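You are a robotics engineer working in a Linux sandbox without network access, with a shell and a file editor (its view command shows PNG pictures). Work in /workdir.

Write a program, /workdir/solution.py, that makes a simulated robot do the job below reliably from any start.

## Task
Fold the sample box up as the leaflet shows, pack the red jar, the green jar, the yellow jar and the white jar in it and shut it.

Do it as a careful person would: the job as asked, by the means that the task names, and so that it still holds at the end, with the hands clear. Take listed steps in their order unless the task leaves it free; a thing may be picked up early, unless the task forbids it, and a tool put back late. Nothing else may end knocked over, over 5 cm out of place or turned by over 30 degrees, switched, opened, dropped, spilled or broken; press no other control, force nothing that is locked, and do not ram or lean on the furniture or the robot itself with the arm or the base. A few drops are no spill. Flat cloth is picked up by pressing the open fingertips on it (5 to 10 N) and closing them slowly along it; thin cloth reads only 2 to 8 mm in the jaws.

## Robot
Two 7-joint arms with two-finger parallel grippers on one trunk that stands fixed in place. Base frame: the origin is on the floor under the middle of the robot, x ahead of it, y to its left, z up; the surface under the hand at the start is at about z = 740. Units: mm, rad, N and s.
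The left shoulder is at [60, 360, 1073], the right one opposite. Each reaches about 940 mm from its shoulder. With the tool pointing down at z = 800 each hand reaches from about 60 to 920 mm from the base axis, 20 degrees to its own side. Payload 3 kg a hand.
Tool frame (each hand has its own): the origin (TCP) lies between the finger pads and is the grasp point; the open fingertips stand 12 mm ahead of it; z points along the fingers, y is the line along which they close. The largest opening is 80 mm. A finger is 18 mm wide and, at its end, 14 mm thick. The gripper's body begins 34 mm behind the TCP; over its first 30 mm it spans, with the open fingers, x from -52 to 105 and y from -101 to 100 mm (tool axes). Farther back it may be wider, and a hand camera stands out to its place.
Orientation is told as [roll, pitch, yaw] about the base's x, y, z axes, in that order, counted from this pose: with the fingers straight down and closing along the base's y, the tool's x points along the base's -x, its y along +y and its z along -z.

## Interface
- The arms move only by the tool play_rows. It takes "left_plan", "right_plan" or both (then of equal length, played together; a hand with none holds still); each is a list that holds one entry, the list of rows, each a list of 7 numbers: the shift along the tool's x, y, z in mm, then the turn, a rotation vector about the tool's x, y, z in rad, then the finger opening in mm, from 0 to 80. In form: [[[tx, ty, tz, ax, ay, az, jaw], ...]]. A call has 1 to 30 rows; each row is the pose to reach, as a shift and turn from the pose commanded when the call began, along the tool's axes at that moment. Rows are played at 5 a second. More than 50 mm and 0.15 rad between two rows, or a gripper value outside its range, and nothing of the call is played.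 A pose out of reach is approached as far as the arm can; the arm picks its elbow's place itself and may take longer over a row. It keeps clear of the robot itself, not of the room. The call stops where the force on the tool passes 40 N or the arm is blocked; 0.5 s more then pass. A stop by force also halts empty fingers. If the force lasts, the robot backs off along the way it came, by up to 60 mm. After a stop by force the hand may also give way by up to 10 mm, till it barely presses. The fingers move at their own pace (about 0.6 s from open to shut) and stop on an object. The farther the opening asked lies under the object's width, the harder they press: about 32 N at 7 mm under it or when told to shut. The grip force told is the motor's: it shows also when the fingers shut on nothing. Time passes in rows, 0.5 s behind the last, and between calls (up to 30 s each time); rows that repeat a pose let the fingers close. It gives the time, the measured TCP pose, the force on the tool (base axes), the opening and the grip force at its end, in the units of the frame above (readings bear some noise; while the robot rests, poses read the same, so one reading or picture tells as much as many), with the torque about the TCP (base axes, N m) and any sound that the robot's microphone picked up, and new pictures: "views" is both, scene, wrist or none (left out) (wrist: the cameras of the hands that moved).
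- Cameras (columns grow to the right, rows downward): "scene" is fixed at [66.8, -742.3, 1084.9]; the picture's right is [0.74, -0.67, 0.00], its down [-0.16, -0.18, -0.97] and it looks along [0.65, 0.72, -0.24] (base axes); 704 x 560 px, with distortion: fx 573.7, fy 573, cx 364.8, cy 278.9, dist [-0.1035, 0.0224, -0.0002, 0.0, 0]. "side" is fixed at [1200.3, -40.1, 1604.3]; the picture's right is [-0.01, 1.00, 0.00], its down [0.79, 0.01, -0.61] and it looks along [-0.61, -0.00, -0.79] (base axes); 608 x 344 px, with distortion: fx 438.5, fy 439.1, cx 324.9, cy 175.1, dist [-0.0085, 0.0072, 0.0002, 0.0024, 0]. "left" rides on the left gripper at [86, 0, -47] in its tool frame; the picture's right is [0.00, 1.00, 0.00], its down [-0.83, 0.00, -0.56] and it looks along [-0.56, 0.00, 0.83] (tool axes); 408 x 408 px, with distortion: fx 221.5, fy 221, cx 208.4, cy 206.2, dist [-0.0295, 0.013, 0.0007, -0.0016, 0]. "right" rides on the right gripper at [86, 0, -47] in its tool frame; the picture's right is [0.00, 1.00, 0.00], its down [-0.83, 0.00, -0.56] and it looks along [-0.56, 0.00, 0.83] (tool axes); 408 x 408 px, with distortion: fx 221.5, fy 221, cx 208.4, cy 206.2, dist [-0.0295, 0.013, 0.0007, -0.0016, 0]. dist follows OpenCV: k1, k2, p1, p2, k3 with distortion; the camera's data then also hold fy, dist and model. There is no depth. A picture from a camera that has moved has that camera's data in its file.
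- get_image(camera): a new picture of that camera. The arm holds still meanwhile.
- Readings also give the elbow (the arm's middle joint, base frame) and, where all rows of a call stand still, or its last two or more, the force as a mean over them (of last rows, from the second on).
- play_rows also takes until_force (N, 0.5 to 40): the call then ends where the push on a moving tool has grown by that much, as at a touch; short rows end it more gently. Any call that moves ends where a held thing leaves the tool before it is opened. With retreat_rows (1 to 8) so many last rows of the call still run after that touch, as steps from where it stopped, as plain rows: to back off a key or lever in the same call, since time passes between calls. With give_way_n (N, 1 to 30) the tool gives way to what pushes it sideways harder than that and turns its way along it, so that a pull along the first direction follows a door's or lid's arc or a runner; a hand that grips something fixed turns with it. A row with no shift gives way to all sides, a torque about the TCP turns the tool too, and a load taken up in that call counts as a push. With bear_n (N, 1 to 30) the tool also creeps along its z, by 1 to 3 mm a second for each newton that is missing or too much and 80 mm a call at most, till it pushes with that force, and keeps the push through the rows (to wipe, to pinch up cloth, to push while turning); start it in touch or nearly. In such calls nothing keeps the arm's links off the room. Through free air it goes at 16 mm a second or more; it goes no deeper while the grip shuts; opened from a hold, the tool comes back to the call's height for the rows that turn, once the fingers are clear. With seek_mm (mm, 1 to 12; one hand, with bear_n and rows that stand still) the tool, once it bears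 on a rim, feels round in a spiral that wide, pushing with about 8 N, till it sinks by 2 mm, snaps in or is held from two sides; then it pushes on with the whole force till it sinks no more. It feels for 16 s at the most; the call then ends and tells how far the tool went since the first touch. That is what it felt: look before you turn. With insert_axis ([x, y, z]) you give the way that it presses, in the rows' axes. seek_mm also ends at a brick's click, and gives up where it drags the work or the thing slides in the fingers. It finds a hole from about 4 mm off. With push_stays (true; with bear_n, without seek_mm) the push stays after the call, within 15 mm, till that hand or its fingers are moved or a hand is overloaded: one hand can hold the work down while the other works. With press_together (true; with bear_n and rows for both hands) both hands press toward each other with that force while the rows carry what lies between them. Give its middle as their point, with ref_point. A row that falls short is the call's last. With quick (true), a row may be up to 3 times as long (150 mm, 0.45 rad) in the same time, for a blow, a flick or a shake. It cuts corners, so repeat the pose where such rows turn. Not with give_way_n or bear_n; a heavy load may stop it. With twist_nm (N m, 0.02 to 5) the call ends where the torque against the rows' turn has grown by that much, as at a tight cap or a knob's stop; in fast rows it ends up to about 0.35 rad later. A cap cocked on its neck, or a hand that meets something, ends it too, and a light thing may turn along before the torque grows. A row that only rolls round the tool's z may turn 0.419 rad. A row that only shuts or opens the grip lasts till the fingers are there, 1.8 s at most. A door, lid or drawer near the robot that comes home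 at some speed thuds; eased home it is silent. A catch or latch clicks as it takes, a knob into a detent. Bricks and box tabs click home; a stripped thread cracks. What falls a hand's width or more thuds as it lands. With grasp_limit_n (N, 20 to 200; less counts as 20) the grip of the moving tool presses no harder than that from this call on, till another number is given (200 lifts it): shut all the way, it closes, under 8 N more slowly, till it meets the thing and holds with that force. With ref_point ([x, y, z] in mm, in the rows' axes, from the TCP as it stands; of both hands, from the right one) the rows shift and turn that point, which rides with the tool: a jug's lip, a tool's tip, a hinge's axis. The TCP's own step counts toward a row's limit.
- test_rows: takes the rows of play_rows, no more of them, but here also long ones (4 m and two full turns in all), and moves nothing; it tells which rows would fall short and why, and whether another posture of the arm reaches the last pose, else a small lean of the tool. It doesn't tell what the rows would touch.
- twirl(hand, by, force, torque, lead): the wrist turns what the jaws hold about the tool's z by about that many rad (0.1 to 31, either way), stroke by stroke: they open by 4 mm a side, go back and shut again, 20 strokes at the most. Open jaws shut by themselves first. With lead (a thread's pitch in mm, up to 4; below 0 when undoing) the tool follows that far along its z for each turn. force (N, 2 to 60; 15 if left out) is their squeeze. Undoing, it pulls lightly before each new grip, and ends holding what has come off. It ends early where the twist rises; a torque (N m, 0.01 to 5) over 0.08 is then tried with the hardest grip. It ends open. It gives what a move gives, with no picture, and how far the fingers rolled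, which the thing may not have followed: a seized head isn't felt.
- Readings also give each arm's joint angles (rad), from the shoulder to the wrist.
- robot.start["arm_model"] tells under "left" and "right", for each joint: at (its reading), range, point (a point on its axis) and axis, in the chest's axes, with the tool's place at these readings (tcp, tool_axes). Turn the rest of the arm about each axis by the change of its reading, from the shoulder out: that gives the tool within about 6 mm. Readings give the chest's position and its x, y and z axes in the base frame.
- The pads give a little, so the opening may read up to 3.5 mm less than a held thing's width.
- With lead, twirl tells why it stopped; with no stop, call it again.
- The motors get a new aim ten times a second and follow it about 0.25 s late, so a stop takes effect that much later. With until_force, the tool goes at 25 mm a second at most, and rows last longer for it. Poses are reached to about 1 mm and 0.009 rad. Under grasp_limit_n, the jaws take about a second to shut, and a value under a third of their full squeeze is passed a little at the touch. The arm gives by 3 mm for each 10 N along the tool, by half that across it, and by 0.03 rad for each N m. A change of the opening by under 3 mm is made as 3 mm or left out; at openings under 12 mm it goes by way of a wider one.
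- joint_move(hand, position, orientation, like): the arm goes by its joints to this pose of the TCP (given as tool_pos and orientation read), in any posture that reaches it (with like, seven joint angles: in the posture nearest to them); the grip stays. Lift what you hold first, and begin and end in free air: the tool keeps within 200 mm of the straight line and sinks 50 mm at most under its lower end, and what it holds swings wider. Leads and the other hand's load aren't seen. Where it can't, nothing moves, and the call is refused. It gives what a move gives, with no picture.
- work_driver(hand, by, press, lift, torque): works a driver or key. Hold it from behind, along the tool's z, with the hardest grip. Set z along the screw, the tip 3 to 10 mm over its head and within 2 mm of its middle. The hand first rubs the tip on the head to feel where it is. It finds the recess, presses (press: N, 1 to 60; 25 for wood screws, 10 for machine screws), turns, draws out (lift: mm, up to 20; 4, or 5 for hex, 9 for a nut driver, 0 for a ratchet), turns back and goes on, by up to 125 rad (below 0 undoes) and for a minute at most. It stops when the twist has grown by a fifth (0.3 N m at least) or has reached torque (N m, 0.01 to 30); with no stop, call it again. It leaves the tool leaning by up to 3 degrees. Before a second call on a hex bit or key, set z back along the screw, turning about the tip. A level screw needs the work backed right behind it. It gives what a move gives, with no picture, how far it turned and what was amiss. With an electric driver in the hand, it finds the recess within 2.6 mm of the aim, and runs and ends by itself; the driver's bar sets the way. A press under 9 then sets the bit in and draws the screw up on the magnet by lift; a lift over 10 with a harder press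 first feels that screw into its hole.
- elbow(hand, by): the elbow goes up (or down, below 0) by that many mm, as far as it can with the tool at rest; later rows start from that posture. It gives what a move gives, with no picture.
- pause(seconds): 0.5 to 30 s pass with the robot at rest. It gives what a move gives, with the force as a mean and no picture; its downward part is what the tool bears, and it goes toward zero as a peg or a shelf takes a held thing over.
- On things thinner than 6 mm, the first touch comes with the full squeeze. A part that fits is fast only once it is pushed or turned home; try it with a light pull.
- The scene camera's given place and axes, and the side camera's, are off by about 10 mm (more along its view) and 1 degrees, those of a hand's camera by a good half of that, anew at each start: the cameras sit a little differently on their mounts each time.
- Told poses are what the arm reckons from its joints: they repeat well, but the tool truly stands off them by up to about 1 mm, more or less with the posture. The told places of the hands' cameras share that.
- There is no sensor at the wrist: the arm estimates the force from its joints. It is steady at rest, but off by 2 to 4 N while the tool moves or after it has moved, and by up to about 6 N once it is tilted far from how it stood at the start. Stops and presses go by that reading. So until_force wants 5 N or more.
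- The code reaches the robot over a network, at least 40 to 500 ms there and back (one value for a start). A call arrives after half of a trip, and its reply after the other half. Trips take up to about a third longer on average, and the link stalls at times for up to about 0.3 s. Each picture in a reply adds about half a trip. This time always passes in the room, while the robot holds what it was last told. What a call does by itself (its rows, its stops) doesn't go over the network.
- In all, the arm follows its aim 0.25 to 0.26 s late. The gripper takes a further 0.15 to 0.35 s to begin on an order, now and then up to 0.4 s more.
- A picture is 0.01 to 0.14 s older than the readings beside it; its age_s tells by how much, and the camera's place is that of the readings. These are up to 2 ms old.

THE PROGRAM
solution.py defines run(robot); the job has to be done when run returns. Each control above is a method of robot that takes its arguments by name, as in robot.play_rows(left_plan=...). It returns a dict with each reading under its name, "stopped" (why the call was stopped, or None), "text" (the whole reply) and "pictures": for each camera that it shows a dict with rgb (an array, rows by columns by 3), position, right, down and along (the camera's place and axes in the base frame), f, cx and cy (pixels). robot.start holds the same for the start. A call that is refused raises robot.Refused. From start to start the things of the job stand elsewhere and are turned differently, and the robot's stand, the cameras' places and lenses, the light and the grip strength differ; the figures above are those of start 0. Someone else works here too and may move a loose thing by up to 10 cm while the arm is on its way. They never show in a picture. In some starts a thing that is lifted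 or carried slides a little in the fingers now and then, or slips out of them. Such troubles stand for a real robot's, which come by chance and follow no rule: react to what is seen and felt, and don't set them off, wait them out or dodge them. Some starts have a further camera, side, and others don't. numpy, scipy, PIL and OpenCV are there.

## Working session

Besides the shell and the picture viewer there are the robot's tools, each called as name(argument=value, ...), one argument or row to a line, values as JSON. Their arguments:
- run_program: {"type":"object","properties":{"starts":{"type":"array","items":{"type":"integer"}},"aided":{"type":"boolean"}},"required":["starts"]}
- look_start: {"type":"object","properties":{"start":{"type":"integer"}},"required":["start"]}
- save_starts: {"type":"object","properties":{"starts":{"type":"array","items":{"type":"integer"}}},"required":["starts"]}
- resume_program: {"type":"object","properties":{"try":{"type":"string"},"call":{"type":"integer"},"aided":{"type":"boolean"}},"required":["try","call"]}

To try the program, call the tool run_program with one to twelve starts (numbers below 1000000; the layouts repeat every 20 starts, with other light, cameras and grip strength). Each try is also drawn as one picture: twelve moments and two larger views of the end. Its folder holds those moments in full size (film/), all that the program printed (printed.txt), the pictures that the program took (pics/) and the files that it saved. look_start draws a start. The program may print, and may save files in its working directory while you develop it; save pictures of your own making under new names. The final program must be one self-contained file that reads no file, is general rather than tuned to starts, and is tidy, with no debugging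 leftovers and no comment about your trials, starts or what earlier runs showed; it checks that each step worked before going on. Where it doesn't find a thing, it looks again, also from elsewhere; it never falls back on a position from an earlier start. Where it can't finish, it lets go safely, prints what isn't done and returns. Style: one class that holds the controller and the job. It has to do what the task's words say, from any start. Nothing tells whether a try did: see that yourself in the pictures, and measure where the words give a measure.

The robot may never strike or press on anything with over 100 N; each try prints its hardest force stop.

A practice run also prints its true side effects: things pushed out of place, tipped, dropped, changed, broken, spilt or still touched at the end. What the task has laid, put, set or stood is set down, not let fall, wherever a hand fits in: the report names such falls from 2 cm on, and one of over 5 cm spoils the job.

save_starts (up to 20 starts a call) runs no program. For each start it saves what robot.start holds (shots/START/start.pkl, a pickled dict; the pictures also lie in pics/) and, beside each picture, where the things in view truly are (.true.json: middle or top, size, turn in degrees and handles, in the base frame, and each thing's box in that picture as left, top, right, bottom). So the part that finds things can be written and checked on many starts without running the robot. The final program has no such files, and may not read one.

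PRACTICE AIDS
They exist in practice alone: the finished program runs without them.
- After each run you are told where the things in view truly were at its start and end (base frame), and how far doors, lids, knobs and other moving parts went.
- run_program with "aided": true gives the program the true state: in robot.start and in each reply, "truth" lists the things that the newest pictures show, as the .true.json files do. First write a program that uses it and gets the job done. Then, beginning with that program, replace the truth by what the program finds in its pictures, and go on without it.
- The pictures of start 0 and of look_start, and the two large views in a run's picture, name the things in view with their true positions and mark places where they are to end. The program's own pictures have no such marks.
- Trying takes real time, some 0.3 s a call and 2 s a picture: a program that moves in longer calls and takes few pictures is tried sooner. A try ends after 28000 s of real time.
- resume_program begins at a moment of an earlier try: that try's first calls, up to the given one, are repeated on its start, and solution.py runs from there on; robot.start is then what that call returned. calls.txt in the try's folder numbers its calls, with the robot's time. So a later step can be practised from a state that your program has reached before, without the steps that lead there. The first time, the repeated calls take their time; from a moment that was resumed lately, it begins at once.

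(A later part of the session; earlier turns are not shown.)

```bash
cd /workdir; wc -l src/*.py; cat src/a_head.py
```

```text
  111 src/a_head.py
  208 src/b_arm.py
  361 src/c_eye.py
  624 src/d_job.py
   69 src/z_dev.py
 1373 total
"""Fold the sample box up, pack the four jars in it and shut it.

Most places are given in the box's own frame: the origin lies on the table under the middle of the
box's base, Y points toward the lid, Z up, and X toward the near side (the one facing the robot).
"""
import contextlib
import itertools
import re
from functools import partial

import cv2
import numpy as np
from scipy.optimize import least_squares
from scipy.spatial.transform import Rotation

TABLE = 740.0                       # height of the table top
CARD = 3.0                          # thickness of the card
WALL = 56.0                         # height of the rolled front wall
JAR_RADIUS, JAR_HEIGHT = 19.5, 30.0
GRASP = 24.0                        # height at which a jar is held
JARS = ('red', 'green', 'yellow', 'white')
HANDS = ('left', 'right')
SHOULDER = {'left': np.array([60.0, 360.0]), 'right': np.array([60.0, -360.0])}
X, Y, Z = np.eye(3)
AROUND = np.stack(np.meshgrid(*[np.arange(-45, 46.0)] * 2, indexing='ij'), -1)      # a fine map around a jar


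def vec(*values):
    return np.array(values, float)


def turn(axis, degrees):
    return Rotation.from_rotvec(np.radians(degrees) * np.asarray(axis, float)).as_matrix()


def lean(toward_x, toward_y):
    """Tips the wrist over the fingertips by so many degrees toward +X and +Y."""
    return Rotation.from_rotvec(np.radians([-toward_y, toward_x, 0])).as_matrix()


def swing(outward, degrees):
    """For a panel that lay along `outward`: the way it points at this angle, and its outer face's normal."""
    a = np.radians(degrees)
    return outward * np.cos(a) + Z * np.sin(a), outward * np.sin(a) - Z * np.cos(a)


# Tool orientations with the fingers down, named by the side on which the hand's camera sits.
NEAR = np.diag([1.0, -1.0, -1.0])
BACK = turn(Z, 90) @ NEAR
FRONT = turn(Z, -90) @ NEAR
NEUTRAL = np.diag([-1.0, 1.0, -1.0])        # what the robot tells as orientation [0, 0, 0]
TIP = vec(0, 0, 12)                         # the fingertips' middle in the tool frame
CAMERA = vec(86, 0, -47)                    # the hand camera's place in the tool frame


def blank():
    """The flat blank: panel -> (parent, point on the crease, way from the crease to the free edge, outline)."""
    def both_sides(half):
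        return half + [(-x, y) for x, y in reversed(half)]
    panels = {
        'base': (None, None, None, both_sides([(86.5, -76.5), (86.5, 76.5)])),
        'front': ('base', (0, -76.5), -Y, both_sides([(87, -76.5), (87, -130)])),
        'top': ('front', (0, -130), -Y, both_sides([(84.5, -130), (84.5, -136.5)])),
        'inner': ('top', (0, -136.5), -Y, both_sides([(84.2, -136.5), (80.7, -187.7)])),
        'back': ('base', (0, 76.5), Y, both_sides([(87, 76.5), (87, 129.5)])),
        'lid': ('back', (0, 129.5), Y, both_sides([(83, 129.5), (83, 272.5)])),
        'flap': ('lid', (0, 272.5), Y, both_sides([(77.7, 272.5), (65.7, 317.2)])),
    }
    for name, s in (('near', 1), ('far', -1)):
        def mirror(outline, t=1):
            return [(s * x, t * y) for x, y in outline]
        ear = [(89.5, 73.2), (137.8, 73.2), (137.8, 113.6), (127.8, 133.1), (89.5, 133.1)]
        wing = [(82, 135.5), (96, 140.5), (108, 152), (117.6, 166.2), (127.2, 185.5), (127.2, 248.7), (82, 266)]
        panels[name + ' side'] = ('base', (s * 86.5, 0), s * X, mirror([(86.5, -73.2), (139.8, -73.2), (139.8, 73.2), (86.5, 73.2)]))
        panels[name + ' front ear'] = (name + ' side', (0, -73.2), -Y, mirror(ear, -1))
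        panels[name + ' back ear'] = (name + ' side', (0, 73.2), Y, mirror(ear))
        panels[name + ' wing'] = ('lid', (s * 82, 0), s * X, mirror(wing))
        panels[name + ' tab'] = ('inner', (0, -187.7), -Y, mirror([(31, -187.7), (31, -190.7), (65, -190.7), (65, -187.7)]))
    return panels


PANELS = blank()


class BoxPacker:
    """Drives both arms, keeps track of the box and the jars through the hand cameras, and does the job."""

    CELL = 4.0      # grain of the table's map

    def __init__(self, robot):
        self.robot = robot
        self.reading = dict(robot.start)
        self.aim = {hand: self.measured(hand) for hand in HANDS}
        self.jaw = {hand: float(np.clip(self.reading[hand + '_gripper_width'], 0, 80)) for hand in HANDS}
        self.clicks = 0
        self.carried = None                                 # the jar in the left hand
        self.holder = None                                  # the hand that holds the box,
        self.held_at, self.push = np.zeros(3), 0            # where it stood last, and how hard it bears down
        self.mount = {hand: np.zeros(6) for hand in HANDS}  # each camera's shift and turn off its told place
        self.table_warmth = {}
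        self.cells = np.stack(np.meshgrid(np.arange(200, 1000, self.CELL), np.arange(-700, 700, self.CELL), indexing='ij'), -1)
        self.bare = np.zeros(self.cells.shape[:2], bool)    # where the table's top has been seen
        self.covered = self.bare.copy()                     # where the box or a jar has stood
        self.rim = self.rims()
        self.pose = vec(550, -120, 180)                     # the box's x, y and yaw; only a place to begin looking
        self.angles = dict.fromkeys(PANELS, 0.0)
        self.farther = dict.fromkeys(PANELS, 0)             # how much more than usual each panel needs bending
        self.jars = {}                                      # each jar's place,
        self.axis = dict.fromkeys(JARS, Z)                  # and the way from its foot to its cap
        self.views = []
```

```bash
cd /workdir; cat src/b_arm.py
```

```text
    # ------------------------------------------------------------------ moving the arms

    def note(self, reply):
        self.reading.update(reply)
        self.clicks += str(reply.get('heard')).count('click')
        return reply

    def measured(self, hand):
        orientation = Rotation.from_euler('xyz', self.reading[hand + '_orientation']).as_matrix() @ NEUTRAL
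        return vec(*self.reading[hand + '_tool_pos']), orientation

    def to_base(self, point, pose=None):
        pose = self.pose if pose is None else pose
        return vec(pose[0], pose[1], TABLE) + turn(Z, pose[2]) @ point

    def to_box(self, point, pose=None):
        pose = self.pose if pose is None else pose
        return (point - vec(pose[0], pose[1], TABLE)) @ turn(Z, pose[2])

    def at(self, point, tool, part=TIP, jaw=None, pose=None):
        """The waypoint that puts a part of the tool (tool axes) on a point of the box's frame."""
        pose = self.pose if pose is None else pose
        return self.to_base(vec(*point) - tool @ part, pose), turn(Z, pose[2]) @ tool, jaw

    def aimed(self, hand, part):
        position, orientation = self.aim[hand]
        return self.to_box(position + orientation @ part)

    def shifted(self, hand, shift, jaw=None):
        position, orientation = self.aim[hand]
        return position + turn(Z, self.pose[2]) @ vec(*shift), orientation, jaw

    @staticmethod
    def foot(tool, jaw=0, toward=0 * X):
        """The fingertips' lowest edge or corner; of those on the side `toward`, if that is given."""
        corners = np.array([(9 * a, (jaw / 2 + 14) * b, 12) for a in (-1, 1) for b in (-1, 1)])
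        merit = corners @ tool.T @ (3 * toward - Z)
        return corners[merit > merit.max() - 0.3].mean(axis=0)

    def rows_for(self, ways, step):
        """Cuts the hands' waypoints into equally many poses, none farther apart than a row may be."""
        poses = {hand: [(*self.aim[hand], self.jaw[hand])] for hand in ways}
        for i in range(max(map(len, ways.values()))):
            legs = {}
            for hand, way in ways.items():
                (p0, r0, j0), (p1, r1, j1) = poses[hand][-1], way[min(i, len(way) - 1)]
                legs[hand] = (p0, r0, j0, p1 - p0, Rotation.from_matrix(r0.T @ r1).as_rotvec(), 0 if j1 is None else j1 - j0)
            count = int(max(max(np.linalg.norm(leg[3]) / step, np.linalg.norm(leg[4]) / 0.14) for leg in legs.values())) + 1
            for hand, (p0, r0, j0, shift, twist, opening) in legs.items():
                for f in np.arange(1, count + 1) / count:
                    poses[hand].append((p0 + f * shift, r0 @ Rotation.from_rotvec(f * twist).as_matrix(), j0 + f * opening))
        return {hand: way[1:] for hand, way in poses.items()}

    def play(self, batch, **options):
        """Plays one call's poses and follows where they leave each hand's aim. Gives the rows played and why it stopped."""
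        plans = {}
        for hand, way in batch.items():
            position, orientation = self.aim[hand]
            plans[hand + '_plan'] = [[[*((p - position) @ orientation).tolist(),
                                       *Rotation.from_matrix(orientation.T @ r).as_rotvec().tolist(),
                                       float(np.clip(jaw, 0, 80))] for p, r, jaw in way]]
        reply = self.note(self.robot.play_rows(views='none', **plans, **options))
        stopped = reply['stopped'] or ''
        row = re.search(r'row (\d+)', stopped)
        for hand, way in batch.items():
            played = min(int(row.group(1)), len(way)) if row else len(way)
            before = way[played - 2][0] if played > 1 else self.aim[hand][0]
            position, orientation, self.jaw[hand] = way[played - 1]
            here = self.measured(hand)
            if "row's line" in stopped:
                leg = position - before
                position = before + leg * np.clip((here[0] - before) @ leg / max(leg @ leg, 1e-9), -3, 1)
            elif stopped or 'bear_n' in options or ('out of reach' in reply['text'] and np.linalg.norm(here[0] - position) > 3):
                position, orientation = here
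            self.aim[hand] = (position, orientation)
        return played, stopped

    def move(self, ways, step=40, rest=0, **options):
        """Moves the hands through their waypoints. Tells whether a touch (until_force) ended the move."""
        if self.holder in ways:
            self.holder = None
        poses = self.rows_for({hand: way if isinstance(way, list) else [way] for hand, way in ways.items()}, step)
        poses = {hand: way + way[-1:] * rest for hand, way in poses.items()}
        jolts = 0
        while any(poses.values()):
            played, stopped = self.play({hand: way[:30] for hand, way in poses.items()}, **options)
            poses = {hand: way[played:] for hand, way in poses.items()}
            if 'held thing' in stopped:
                if self.carried:
                    name, self.carried = self.carried, None
                    self.jars[name] = self.measured('left')[0][:2]
                    raise RuntimeError(f'the {name} jar slipped from the fingers')
            elif 'passed its limit' in stopped and self.holder and jolts < 2 and (self.holder in stopped or 'until_force' in options):
                jolts += 1
                self.press(self.holder)         # an overload of either hand ends the holding hand's push
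                if 'until_force' in options:
                    return True
            elif 'passed its limit' in stopped or 'blocked' in stopped:
                raise RuntimeError('a hand ran into something')
            elif stopped:
                return True
        return False

    def go(self, hand, way, **options):
        return self.move({hand: way}, **options)

    def settle(self, hand, way, **options):
        """Goes to a waypoint in free air and counts further moves from where the hand has truly come to rest."""
        self.go(hand, way, rest=1, **options)
        self.aim[hand] = self.measured(hand)

    def grip(self, hand, jaw):
        self.go(hand, (*self.aim[hand], jaw), rest=3)
        return self.reading[hand + '_gripper_width']

    def wait(self, seconds):
        self.note(self.robot.pause(seconds=seconds))

    def give(self):
        """How far the hand that holds the box has been drawn along with it."""
        return (self.measured(self.holder)[0] - self.held_at) * (1, 1, 0) if self.holder else 0 * X

    def follow_holder(self):
        shift = self.give()
        self.pose, self.held_at = self.pose + shift, self.held_at + shift

    def touch(self, hand, end, force=6):
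        """Creeps toward a waypoint. Tells whether it met something that pushes back, yields, or stops it twice."""
        way, given, first = end[0] - self.aim[hand][0], self.give(), None
        way /= np.linalg.norm(way)
        for _ in range(6):
            stopped = self.go(hand, end, step=1.2, until_force=force)
            if (self.give() - given) @ way > 0.8:
                return True
            if not stopped:
                return False
            here = self.aim[hand][0]
            if -way @ self.reading[hand + '_wrist_force'] > force or (first is not None and np.linalg.norm(here - first) < 1.5):
                return True
            first = here
        return True

    def take_posture(self, hand, waypoint, wrist=None):
        """Goes by the joints to a waypoint high over the table, with the elbow upright."""
        position, orientation, _ = waypoint
        sign = -1 if hand == 'left' else 1
        out = (position - 207 * orientation[:, 2])[:2] - SHOULDER[hand]
        heading = np.arctan2(out[1], out[0])
        roll = (heading - np.arctan2(-orientation[1, 0], -orientation[0, 0]) + np.pi) % (2 * np.pi) - np.pi
        shoulder, elbow = (np.interp(np.linalg.norm(out), (300, 550, 750), a) for a in ((-0.6, 0.1, 0.8), (2.8, 2.2, 1.2)))
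        like = [sign * heading, shoulder, 0, elbow, *(wrist or (0, np.pi - shoulder - elbow, sign * roll))]
        self.note(self.robot.joint_move(hand=hand, position=position.tolist(), like=[float(q) for q in like],
                                        orientation=Rotation.from_matrix(orientation @ NEUTRAL).as_euler('xyz').tolist()))
        self.aim[hand] = (position, orientation)

    def rise(self, height):
        """Lifts both hands straight up till their fingertips are so high over the table; singly if one holds the other up."""
        for hands, slack in ((HANDS, 2), (['left'], 25), (['right'], 25)):
            missing = {hand: height - self.aimed(hand, TIP)[2] for hand in hands}
            ways = {hand: [self.shifted(hand, Z * min(up, 15)), self.shifted(hand, Z * up)] for hand, up in missing.items() if up > slack}
            if ways:
                self.move(ways, step=30)
            for hand in hands:
                if np.linalg.norm(self.measured(hand)[0] - self.aim[hand][0]) > 2:
                    self.aim[hand] = self.measured(hand)

    def within_reach(self, hand, point, tool):
        """The tool's orientation, leaned toward the arm's shoulder if the point lies too far out for it."""
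        home = self.to_box(vec(*SHOULDER[hand], TABLE)) - (point - 219 * tool[:, 2]) * (1, 1, 0)
        distance = np.linalg.norm(home[:2])
        return lean(*home[:2] / distance * np.clip((distance - 772) / 3.5, 0, 30)) @ tool

    def press(self, hand):
        """Makes a hand bear down on the box and stay so."""
        if self.push:
            self.go(hand, self.shifted(hand, 0 * Z), rest=4, bear_n=self.push, push_stays=True,
                    insert_axis=(-self.aim[hand][1][2]).tolist())
        self.holder = hand

    def hold(self, hand, point, tool, jaw, force=22):
        """Presses the fingertips on a point of the box and leaves them pressing."""
        point, foot = vec(*point), self.foot(tool, jaw)
        self.go(hand, [self.at(point + Z * up, tool, foot, jaw) for up in (70, 25)])
        self.check_unmoved(hand)
        self.go(hand, self.at(point + Z * 3.5, tool, foot), step=12)
        self.go(hand, self.at(point - Z * 6, tool, foot), step=0.6, until_force=5)
        self.go(hand, self.shifted(hand, -1.5 * Z), step=0.5)
        self.push = force
        self.press(hand)
        self.held_at = self.measured(hand)[0]
        if abs(self.aimed(hand, foot)[2] - point[2]) > 8:
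            raise RuntimeError('the box is not under the holding hand')

    def let_go(self):
        """Frees both hands from whatever they are at."""
        for hand in HANDS:
            try:
                self.aim[hand] = self.measured(hand)
                if hand == 'left' and self.carried:
                    self.set_down(self.jars[self.carried], self.aim[hand][1])
                elif self.reading[hand + '_gripper_force'] > 15 and self.reading[hand + '_gripper_width'] > 1:
                    self.grip(hand, min(self.reading[hand + '_gripper_width'] + 25, 80))
                position, orientation = self.aim[hand]
                self.go(hand, (position - 45 * orientation[:, 2] + 10 * Z, orientation, None), step=10)
            except (RuntimeError, self.robot.Refused) as trouble:
                print('while letting go:', trouble)
        self.carried = None
```

```bash
cd /workdir; sed -n 1,330p src/d_job.py
```

```text
    # ------------------------------------------------------------------ placing the box

    def rolled(self):
        return self.angles['front'] > 75 and self.angles['inner'] > 65

    def loose_jars(self):
        return {name: place for name, place in self.jars.items() if not self.is_packed(name)}

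    def work_place(self, needs):
        """The box's pose in which both arms reach it, and how much farther out it may stand.

        Each need is (how far the work reaches out beyond the box's middle, from Y, to Y).
        """
        edge, depth = self.free_table()
        x = handy = max(520, edge + 115)
        far_out, leftward, reach, ahead = (0, -85, 730, 140) if self.rolled() else (125, 150, 720, 260)
        for _ in range(2):
            lowest = SHOULDER['left'][1] - leftward - np.sqrt(max(reach ** 2 - (x + far_out - SHOULDER['left'][0]) ** 2, 0))
            highest = min([-50] + [jar[1] - ahead for jar in self.loose_jars().values() if abs(jar[0] - x) < 230])
            y = max(min(self.pose[1], highest - 5), lowest + 5)
            ys = y - self.cells[0, :, 1]
            limit = min(depth[(ys > a) & (ys < b)].min() - out for out, a, b in (*needs, (172, -215, 215), (142, 215, 320)))
            x = max(min(handy, limit - 6), edge + 80)
        return vec(x, y, 180), np.clip(limit - x, 6, 20)

    def make_room(self, *needs):
        """Slides the box to its place of work, with nothing in the hands' way."""
        for _ in range(6):
            target, leeway = self.work_place(needs)
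            self.clear_way(target)
            off = self.pose - target
            if -20 < off[0] < leeway and abs(off[1]) < 9 and abs(off[2]) < 3.5:
                return
            self.slide(target)
        raise RuntimeError('the box does not slide into place')

    def in_the_way(self, place, target):
        """Whether a jar at this place would meet the box on its way to the target, or the hands at work there."""
        point = vec(*place, TABLE)
        x, y, _ = np.abs(self.to_box(point, target) - 60 * Y)
        if x < 182 and y < (185 if self.rolled() else 308):
            return True
        for f in np.linspace(0.1, 1, 10):
            x, y, _ = self.to_box(point, self.pose + f * (target - self.pose))
            reaches = [(90, -80)] if self.rolled() else [(138, -133), (83, -191)]
            if any(np.hypot(max(abs(x) - half, 0), max(end - y, 0)) < JAR_RADIUS + 3 and y < 340 for half, end in reaches):
                return True
        return False

    def clear_way(self, target):
        """Sets the jars that are in the way aside."""
        names = [name for name, place in self.loose_jars().items() if self.in_the_way(place, target)]
        for name in names:
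            spot = next((spot for spot in self.free_spots(self.jars[name])
                         if self.gap(spot, name) > 85 and not self.in_the_way(spot - (0, 45), target)), None)
            if spot is None:
                raise RuntimeError(f'there is no room to set the {name} jar aside')
            self.set_down(spot, self.pick_up(name), lift=45)
        if names:
            self.look()

    def slide(self, target):
        """Presses on both ends of the box and draws it over the table."""
        points = {'left': vec(0, -73, WALL) if self.rolled() else vec(0, -165, CARD), 'right': vec(0, 160, CARD)}
        tools = {'left': self.within_reach('left', points['left'], lean(0, -8) @ FRONT), 'right': lean(0, 4) @ BACK}

        def ways(poses, up):
            return {hand: [self.at(points[hand] + Z * up, tools[hand], self.foot(tools[hand]), 0, pose) for pose in poses]
                    for hand in HANDS}

        def between_hands():
            left, right = (self.measured(hand)[0] for hand in HANDS)
            return vec(*(left + right)[:2] / 2, np.degrees(np.arctan2(*(left - right)[1::-1])))
        self.move(ways([self.pose], 60))
        self.check_unmoved(*HANDS)
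        self.move(ways([self.pose], 3), step=12)
        self.move(ways([self.pose], 0), step=0.6, rest=1)
        self.move(ways([self.pose], 0), rest=4, bear_n=8)
        way = target - self.pose
        way += np.clip(way * 0.3, (-5, -2, -1), (2, 2, 1))      # the arms and the pads give a little
        before = between_hands()
        with contextlib.suppress(RuntimeError):                 # if the fingertips judder, see how far the box came
            self.move(ways([self.pose + f * way for f in np.linspace(0.2, 1, 5)], 0), step=6, rest=1, bear_n=8)
        self.pose = self.pose + between_hands() - before
        self.look()

    # ------------------------------------------------------------------ folding one panel

    def find_edge(self, hand, edge, outward, tool):
        """Feels for a flat panel's free edge with the side of the closed fingertips; gives where it is."""
        foot = self.foot(tool, toward=-outward)
        sunk = (tool @ (foot - self.foot(tool)))[2]
        outside = edge + 8 * outward + sunk * Z
        self.settle(hand, self.at(outside + 20 * Z, tool, foot, 0))
        self.settle(hand, self.at(outside + 2.5 * Z, tool, foot), step=6)
        clearance = 1.0 if tool[2, 2] < -0.99 else 1.5      # a leaning fingertip sags toward the table
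        if self.go(hand, self.at(outside + clearance * Z, tool, foot), step=0.35, until_force=5):
            self.go(hand, self.shifted(hand, 0.7 * Z, jaw=0))
        if not self.touch(hand, self.shifted(hand, -16 * outward)):
            raise RuntimeError("a panel's edge was not felt")
        return self.aimed(hand, foot)

    def lift_edge(self, hand, edge, outward, length, tool, top, press, creep=0.06, dwell=3):
        """Presses against a flat panel's edge and lifts it by friction, so that it stays a little off the table.

        Gives where on the box the edge was felt.
        """
        foot = self.foot(tool, toward=-outward)
        found = self.find_edge(hand, edge, outward, tool)
        felt = found - self.give() @ turn(Z, self.pose[2])
        crease = found - length * outward
        self.go(hand, self.at(found - press * outward, tool, foot), step=2)
        self.go(hand, [self.at(crease + (length - press - creep * a) * swing(outward, a)[0], tool, foot)
                       for a in np.arange(2, top + 0.1, 3)], step=8, rest=5 * dwell)
        self.go(hand, self.shifted(hand, 22 * outward + 4 * Z), step=8)
        self.follow_holder()
        return felt

    def bend(self, name, place, length, tool, goal, radius, dwell=7):
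        """Bends a panel that stands off the table over to `goal` degrees with the right hand and lets it spring back."""
        outward, start = PANELS[name][2], self.angles[name]
        foot, crease = self.foot(tool, toward=-outward), vec(*place, CARD / 2)
        self.farther[name] += 5 * (start > 48)      # it has been bent before and has sprung back too far
        goal += self.farther[name]
        floor = 2 + (tool @ (foot - self.foot(tool)))[2]
        drop = max(crease[2] + length * np.sin(np.radians(min(start, 16))) - floor, 1)

        def point(a):
            along, normal = swing(outward, a)
            if a >= 90:
                return crease + radius * along + 1.5 * normal
            return (crease + (length - np.interp(a, (40, 80), (2.5, 0))) * along + np.interp(a, (40, 80), (0, 1.5)) * normal
                    - Z * np.interp(a, (16, 30, 90), (drop, max(drop, 12), length - radius)))
        outside = point(start) + 11 * outward
        outside[2] = floor if start < 24 else outside[2] - 2
        self.go('right', self.at(outside * (1, 1, 0) + 75 * Z, tool, foot, 0))
        self.go('right', self.at(outside + 20 * Z, tool, foot))
        self.go('right', self.at(outside, tool, foot), step=8)
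        if start < 24 and self.touch('right', self.at(outside - 15 * outward, tool, foot)):
            crease += outward * ((self.aimed('right', foot) - crease) @ outward - length * np.cos(np.radians(15)))
        first = 15 if start < 24 else start - 3
        self.go('right', [self.at(point(a), tool, foot) for a in np.linspace(first, goal, int((goal - first) / 6) + 2)], step=10)
        self.wait(dwell)
        self.go('right', [self.at(point(a), tool, foot) for a in np.linspace(goal, 0.45 * goal, 6)], step=14)
        self.go('right', self.shifted('right', 6 * outward + 45 * Z))
        self.angles[name] = max(start, 0.63 * (goal - 12))

    def crease(self, name, place, length, tool, goal, radius, dwell=7, lifting_tool=None):
        """Lifts a panel off the table if it still lies flat, and bends it over."""
        outward = PANELS[name][2]
        if self.angles[name] < 10:
            edge, lifting_tool = vec(*place, 0) + length * outward, tool if lifting_tool is None else lifting_tool
            self.go('right', self.at(edge + 10 * outward + 85 * Z, lifting_tool, jaw=0))
            self.lift_edge('right', edge, outward, length, lifting_tool, top=40, press=4.3)
            self.angles[name] = 17
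        self.bend(name, place, length, tool, goal, radius, dwell)

    # ------------------------------------------------------------------ the leaflet's steps

    def start_side(self, side, sign):
        self.make_room(*[(245, 0, 130)] * (sign < 0))
        self.hold('left', (0, -60, CARD), lean(0, -14) @ FRONT, 80)
        self.go('right', self.at((sign * 150, 110, 100), lean(0, 12) @ BACK, jaw=0))
        self.crease(side + ' side', (sign * 86.5, 55), 53.5, lean(0, 12) @ BACK, 62, 43, dwell=4)

    def stand_side(self, side, sign):
        self.make_room(*[(245, -45, 60)] * (sign < 0))
        self.hold('left', (0, -165, CARD), lean(0, -12) @ FRONT, 80)
        self.bend(side + ' side', (sign * 86.5, 0), 53.5, lean(0, 4) @ BACK, 138, 43)

    def fold_ears(self, end, sy):
        """Sweeps both ears at one end of the standing sides inward, while the other hand holds the other end."""
        self.make_room()
        if sy > 0:
            hand = 'right'
            self.hold('left', (0, -165, CARD), lean(0, -12) @ FRONT, 80)
        else:
            hand = 'left'
            self.hold('right', (0, 170, CARD), lean(0, 12) @ BACK, 80)
        fingers = np.array([(9 * a, 14 * b, 0) for a in (-1, 1) for b in (-1, 1)])
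        for name, sx in ((f'far {end} ear', -1), (f'near {end} ear', 1)):
            def pose(a, up=0, sx=sx):
                along, normal = (turn(Z, sx * sy * a) @ way for way in (sy * Y, sx * X))
                tool = lean(sx * np.interp(a, (45, 100), (17, 0)), sy * np.interp(a, (-10, 40), (8, 16))) @ NEAR
                corners = fingers @ tool.T
                height = np.interp(a, (30, 60, 100), (5, 9, 18)) + up - corners[:, 2].min()
                return self.at(vec(sx * 88, sy * 73.2, height) + 38 * along + (1.5 - (corners @ normal).min()) * normal, tool, jaw=0)
            if self.angles[name] < 70:
                self.go(hand, pose(-18, 75))
                self.go(hand, pose(-18), step=15)
                self.go(hand, [pose(a) for a in np.linspace(-5, 150, 20)], step=12)
                self.wait(6)
                self.go(hand, [pose(a) for a in np.linspace(150, 72, 7)], step=14)
                self.go(hand, pose(72, 70))
                self.angles[name] = 87

    def pinch_near_side(self):
        """Takes the near side between the right hand's fingers and holds it upright."""
        def pose(a, back=0, jaw=None):
            tilt = lean(90 - a, 0)
            tool = tilt @ lean(0, 30) @ BACK
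            return self.at(vec(86.5, 40, 1.5) + 30.5 * tilt[:, 2] - back * tool[:, 2], tool, jaw=jaw)
        start = min(self.angles['near side'], 89)
        self.go('right', pose(start, 70, 36))
        self.check_unmoved('right')
        self.go('right', pose(start), step=15)
        if not 1 < self.grip('right', 0) < 7:
            raise RuntimeError('the near side is not between the fingers')
        self.go('right', [pose(a) for a in np.linspace(start, 89, 5)], rest=2)
        self.holder, self.held_at, self.push = 'right', self.measured('right')[0], 0

    def raise_front(self):
        """Pushes the front wall up against the ears and the inner wall on over them, with the back of one finger."""
        def pose(x, y, z, jaw):
            return self.at((x, y, z), NEAR, vec(0, -jaw / 2 - 14, 12), jaw)
        if self.angles['front'] + self.angles['inner'] < 10:
            felt = self.lift_edge('left', vec(48, -191, 0), -Y, 113, NEAR, top=53, press=2, creep=0.1, dwell=2)
            self.pose = vec(*self.to_base(Y * np.clip(felt[1] + 189.5, -2.5, 2.5))[:2], self.pose[2])
            self.go('left', self.at((48, -215, 85), NEAR))
        self.go('left', pose(48, -203, 70, 0))
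        self.go('left', pose(48, -200, 14, 0), step=12)
        way = []
        for a in range(16, 73, 4):
            _, y, z = vec(0, -76.5, -15.5) + (114 - 0.05 * a) * swing(-Y, a)[0]
            way.append(pose(48, y, z, np.interp(a, (32, 60), (0, 64))))
        self.go('left', way, step=8)
        self.go('left', [pose(np.interp(y, (-110, -40), (48, 0)), y, z, 64) for y, z in (
            (-92, 94), (-76, 97), (-62, 97), (-50, 93), (-40, 86), (-30, 76), (-24, 68), (-20, 61))], step=5)

    def astride(self, outside, inside, height):
        """The left hand over the front wall, with the inner faces of its fingers at these two Y."""
        return self.at((0, (inside + outside) / 2, height), NEAR, jaw=inside - outside)

    def close_wall(self, first=8):
        """One finger presses the inner wall down while the other comes up behind the front wall; then both push it home."""
        for a in range(first, 65, 8):
            along, normal = swing(Y, -a)
            _, inside, z = vec(0, -74, WALL) + np.interp(a, (8, 56), (38, 46)) * along - 2 * normal
            self.go('left', self.astride(-79.5 - np.interp(a, (16, 32), (18, 0)) * (first == 8), inside, z), step=3, rest=2)
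        self.seat_tabs()

    def seat_tabs(self):
        """Pinches the two walls together, then lets a lighter pinch slip down them till the tabs click into their slots."""
        for light in (8, 6, 7):
            for jaw in (23, 19, 15, 11):
                self.go('left', self.astride(-79.5, jaw - 79.5, 18 - 0.08 * jaw), step=3, rest=3)
            for _ in range(4):              # the tabs may catch on the floor; each new pinch lets them ride on
                self.go('left', self.at((0, -74.3, 18), NEAR, jaw=0), rest=4)
                width = self.reading['left_gripper_width']
                if width < 11:
                    break
                self.grip('left', width + 3)
            self.go('left', self.at((0, -74, 13), NEAR), step=0.7)
            self.grip('left', light)
            self.go('left', self.at((0, -74, 1), NEAR), step=0.6, rest=5)
            if self.clicks >= 2:
                self.grip('left', 20)
                self.go('left', self.at((0, -74, -2), NEAR), step=0.6, rest=10)     # the palm levels the wall's top
                return
            self.grip('left', 16)

    def roll_front(self):
        """Rolls the front wall over the ears, while the right hand holds the box by its near side."""
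        self.make_room()
        self.go('left', self.at((48, -215, 110), NEAR, jaw=0))
        self.pinch_near_side()
        if self.angles['inner'] < 35:
            self.raise_front()
            self.close_wall()
        else:                       # it was rolled before and has sprung open
            self.go('left', [self.astride(-132, -52, 110), self.astride(-132, -52, 90)])
            self.go('left', [self.astride(-132, -52, 70), self.astride(-132, -52, 36)], step=12)
            self.go('left', [self.astride(-100, -20, 38), self.astride(-79.5, 0, 42), self.astride(-79.5, 0, 50),
                             self.astride(-79.5, -36, 50)], step=4, rest=5)
            self.close_wall(first=24)
        self.grip('left', 40)
        self.go('left', self.shifted('left', 90 * Z))
        self.grip('right', 36)
        position, orientation = self.aim['right']
        self.go('right', (position - 90 * orientation[:, 2], orientation, None))
        self.angles.update({'front': 90, 'inner': 90, 'near side': 89, 'far side': 89, 'near front ear': 90, 'far front ear': 90})

    def look_at_wall(self):
        if self.clicks >= 2:
            self.angles.update({'front': 90, 'inner': 90, 'near side': 89, 'far side': 89})
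            self.look()
        else:
            self.look(['front', 'inner'], ['near side'], ['far side'])

    def lock_tabs(self):
        """Takes the rolled wall between the fingers once more to seat its tabs."""
        self.go('left', self.astride(-94, -24, 90))
        self.check_unmoved('left')
        self.go('left', self.astride(-94, -24, 20), step=8)
        self.go('left', [self.astride(-79.5, -40, 20), self.astride(-79.5, -52, 16)], step=2)
        self.seat_tabs()
        self.grip('left', 40)
        self.go('left', self.shifted('left', 90 * Z))

    def hold_lid(self):
        self.hold('left', (0, 152, CARD), lean(0, -18) @ FRONT, 50)

    def fold_wing(self, side, sign):
        self.make_room(*[(236, 205, 305)] * (sign < 0))
        self.hold_lid()
        self.crease(side + ' wing', (sign * 82, 243), 45.5, lean(0, 20) @ BACK, 158, 32)

    def fold_flap(self):
        self.make_room()
        self.hold_lid()
        self.go('right', self.at((0, 335, 120), lean(0, 10) @ BACK, jaw=0))
        self.crease('flap', (0, 272.5), 44.5, lean(0, 20) @ BACK, 122, 33, lifting_tool=NEAR)

    # ------------------------------------------------------------------ the jars

    def is_packed(self, name):
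        """Whether a jar stands in the box, clear of where the wings and the flap come down."""
        if name not in self.jars or not self.rolled() or self.axis[name][2] < 1:
            return False
        x, y, _ = self.to_box(vec(*self.jars[name], TABLE))
        return abs(x) < 57 and -42 < y < 56

    def gap(self, place, name):
        """How far a place is from the middle of the nearest other jar."""
        return min([np.linalg.norm(place - other) for key, other in self.jars.items() if key != name] + [np.inf])

    def free_spots(self, near):
        """Spots on the table, on the left hand's side, in order of their distance from a place."""
        edge, _ = self.free_table()
        table = cv2.blur((self.bare | self.covered).astype(np.float32), (21, 21)) > 0.9
```

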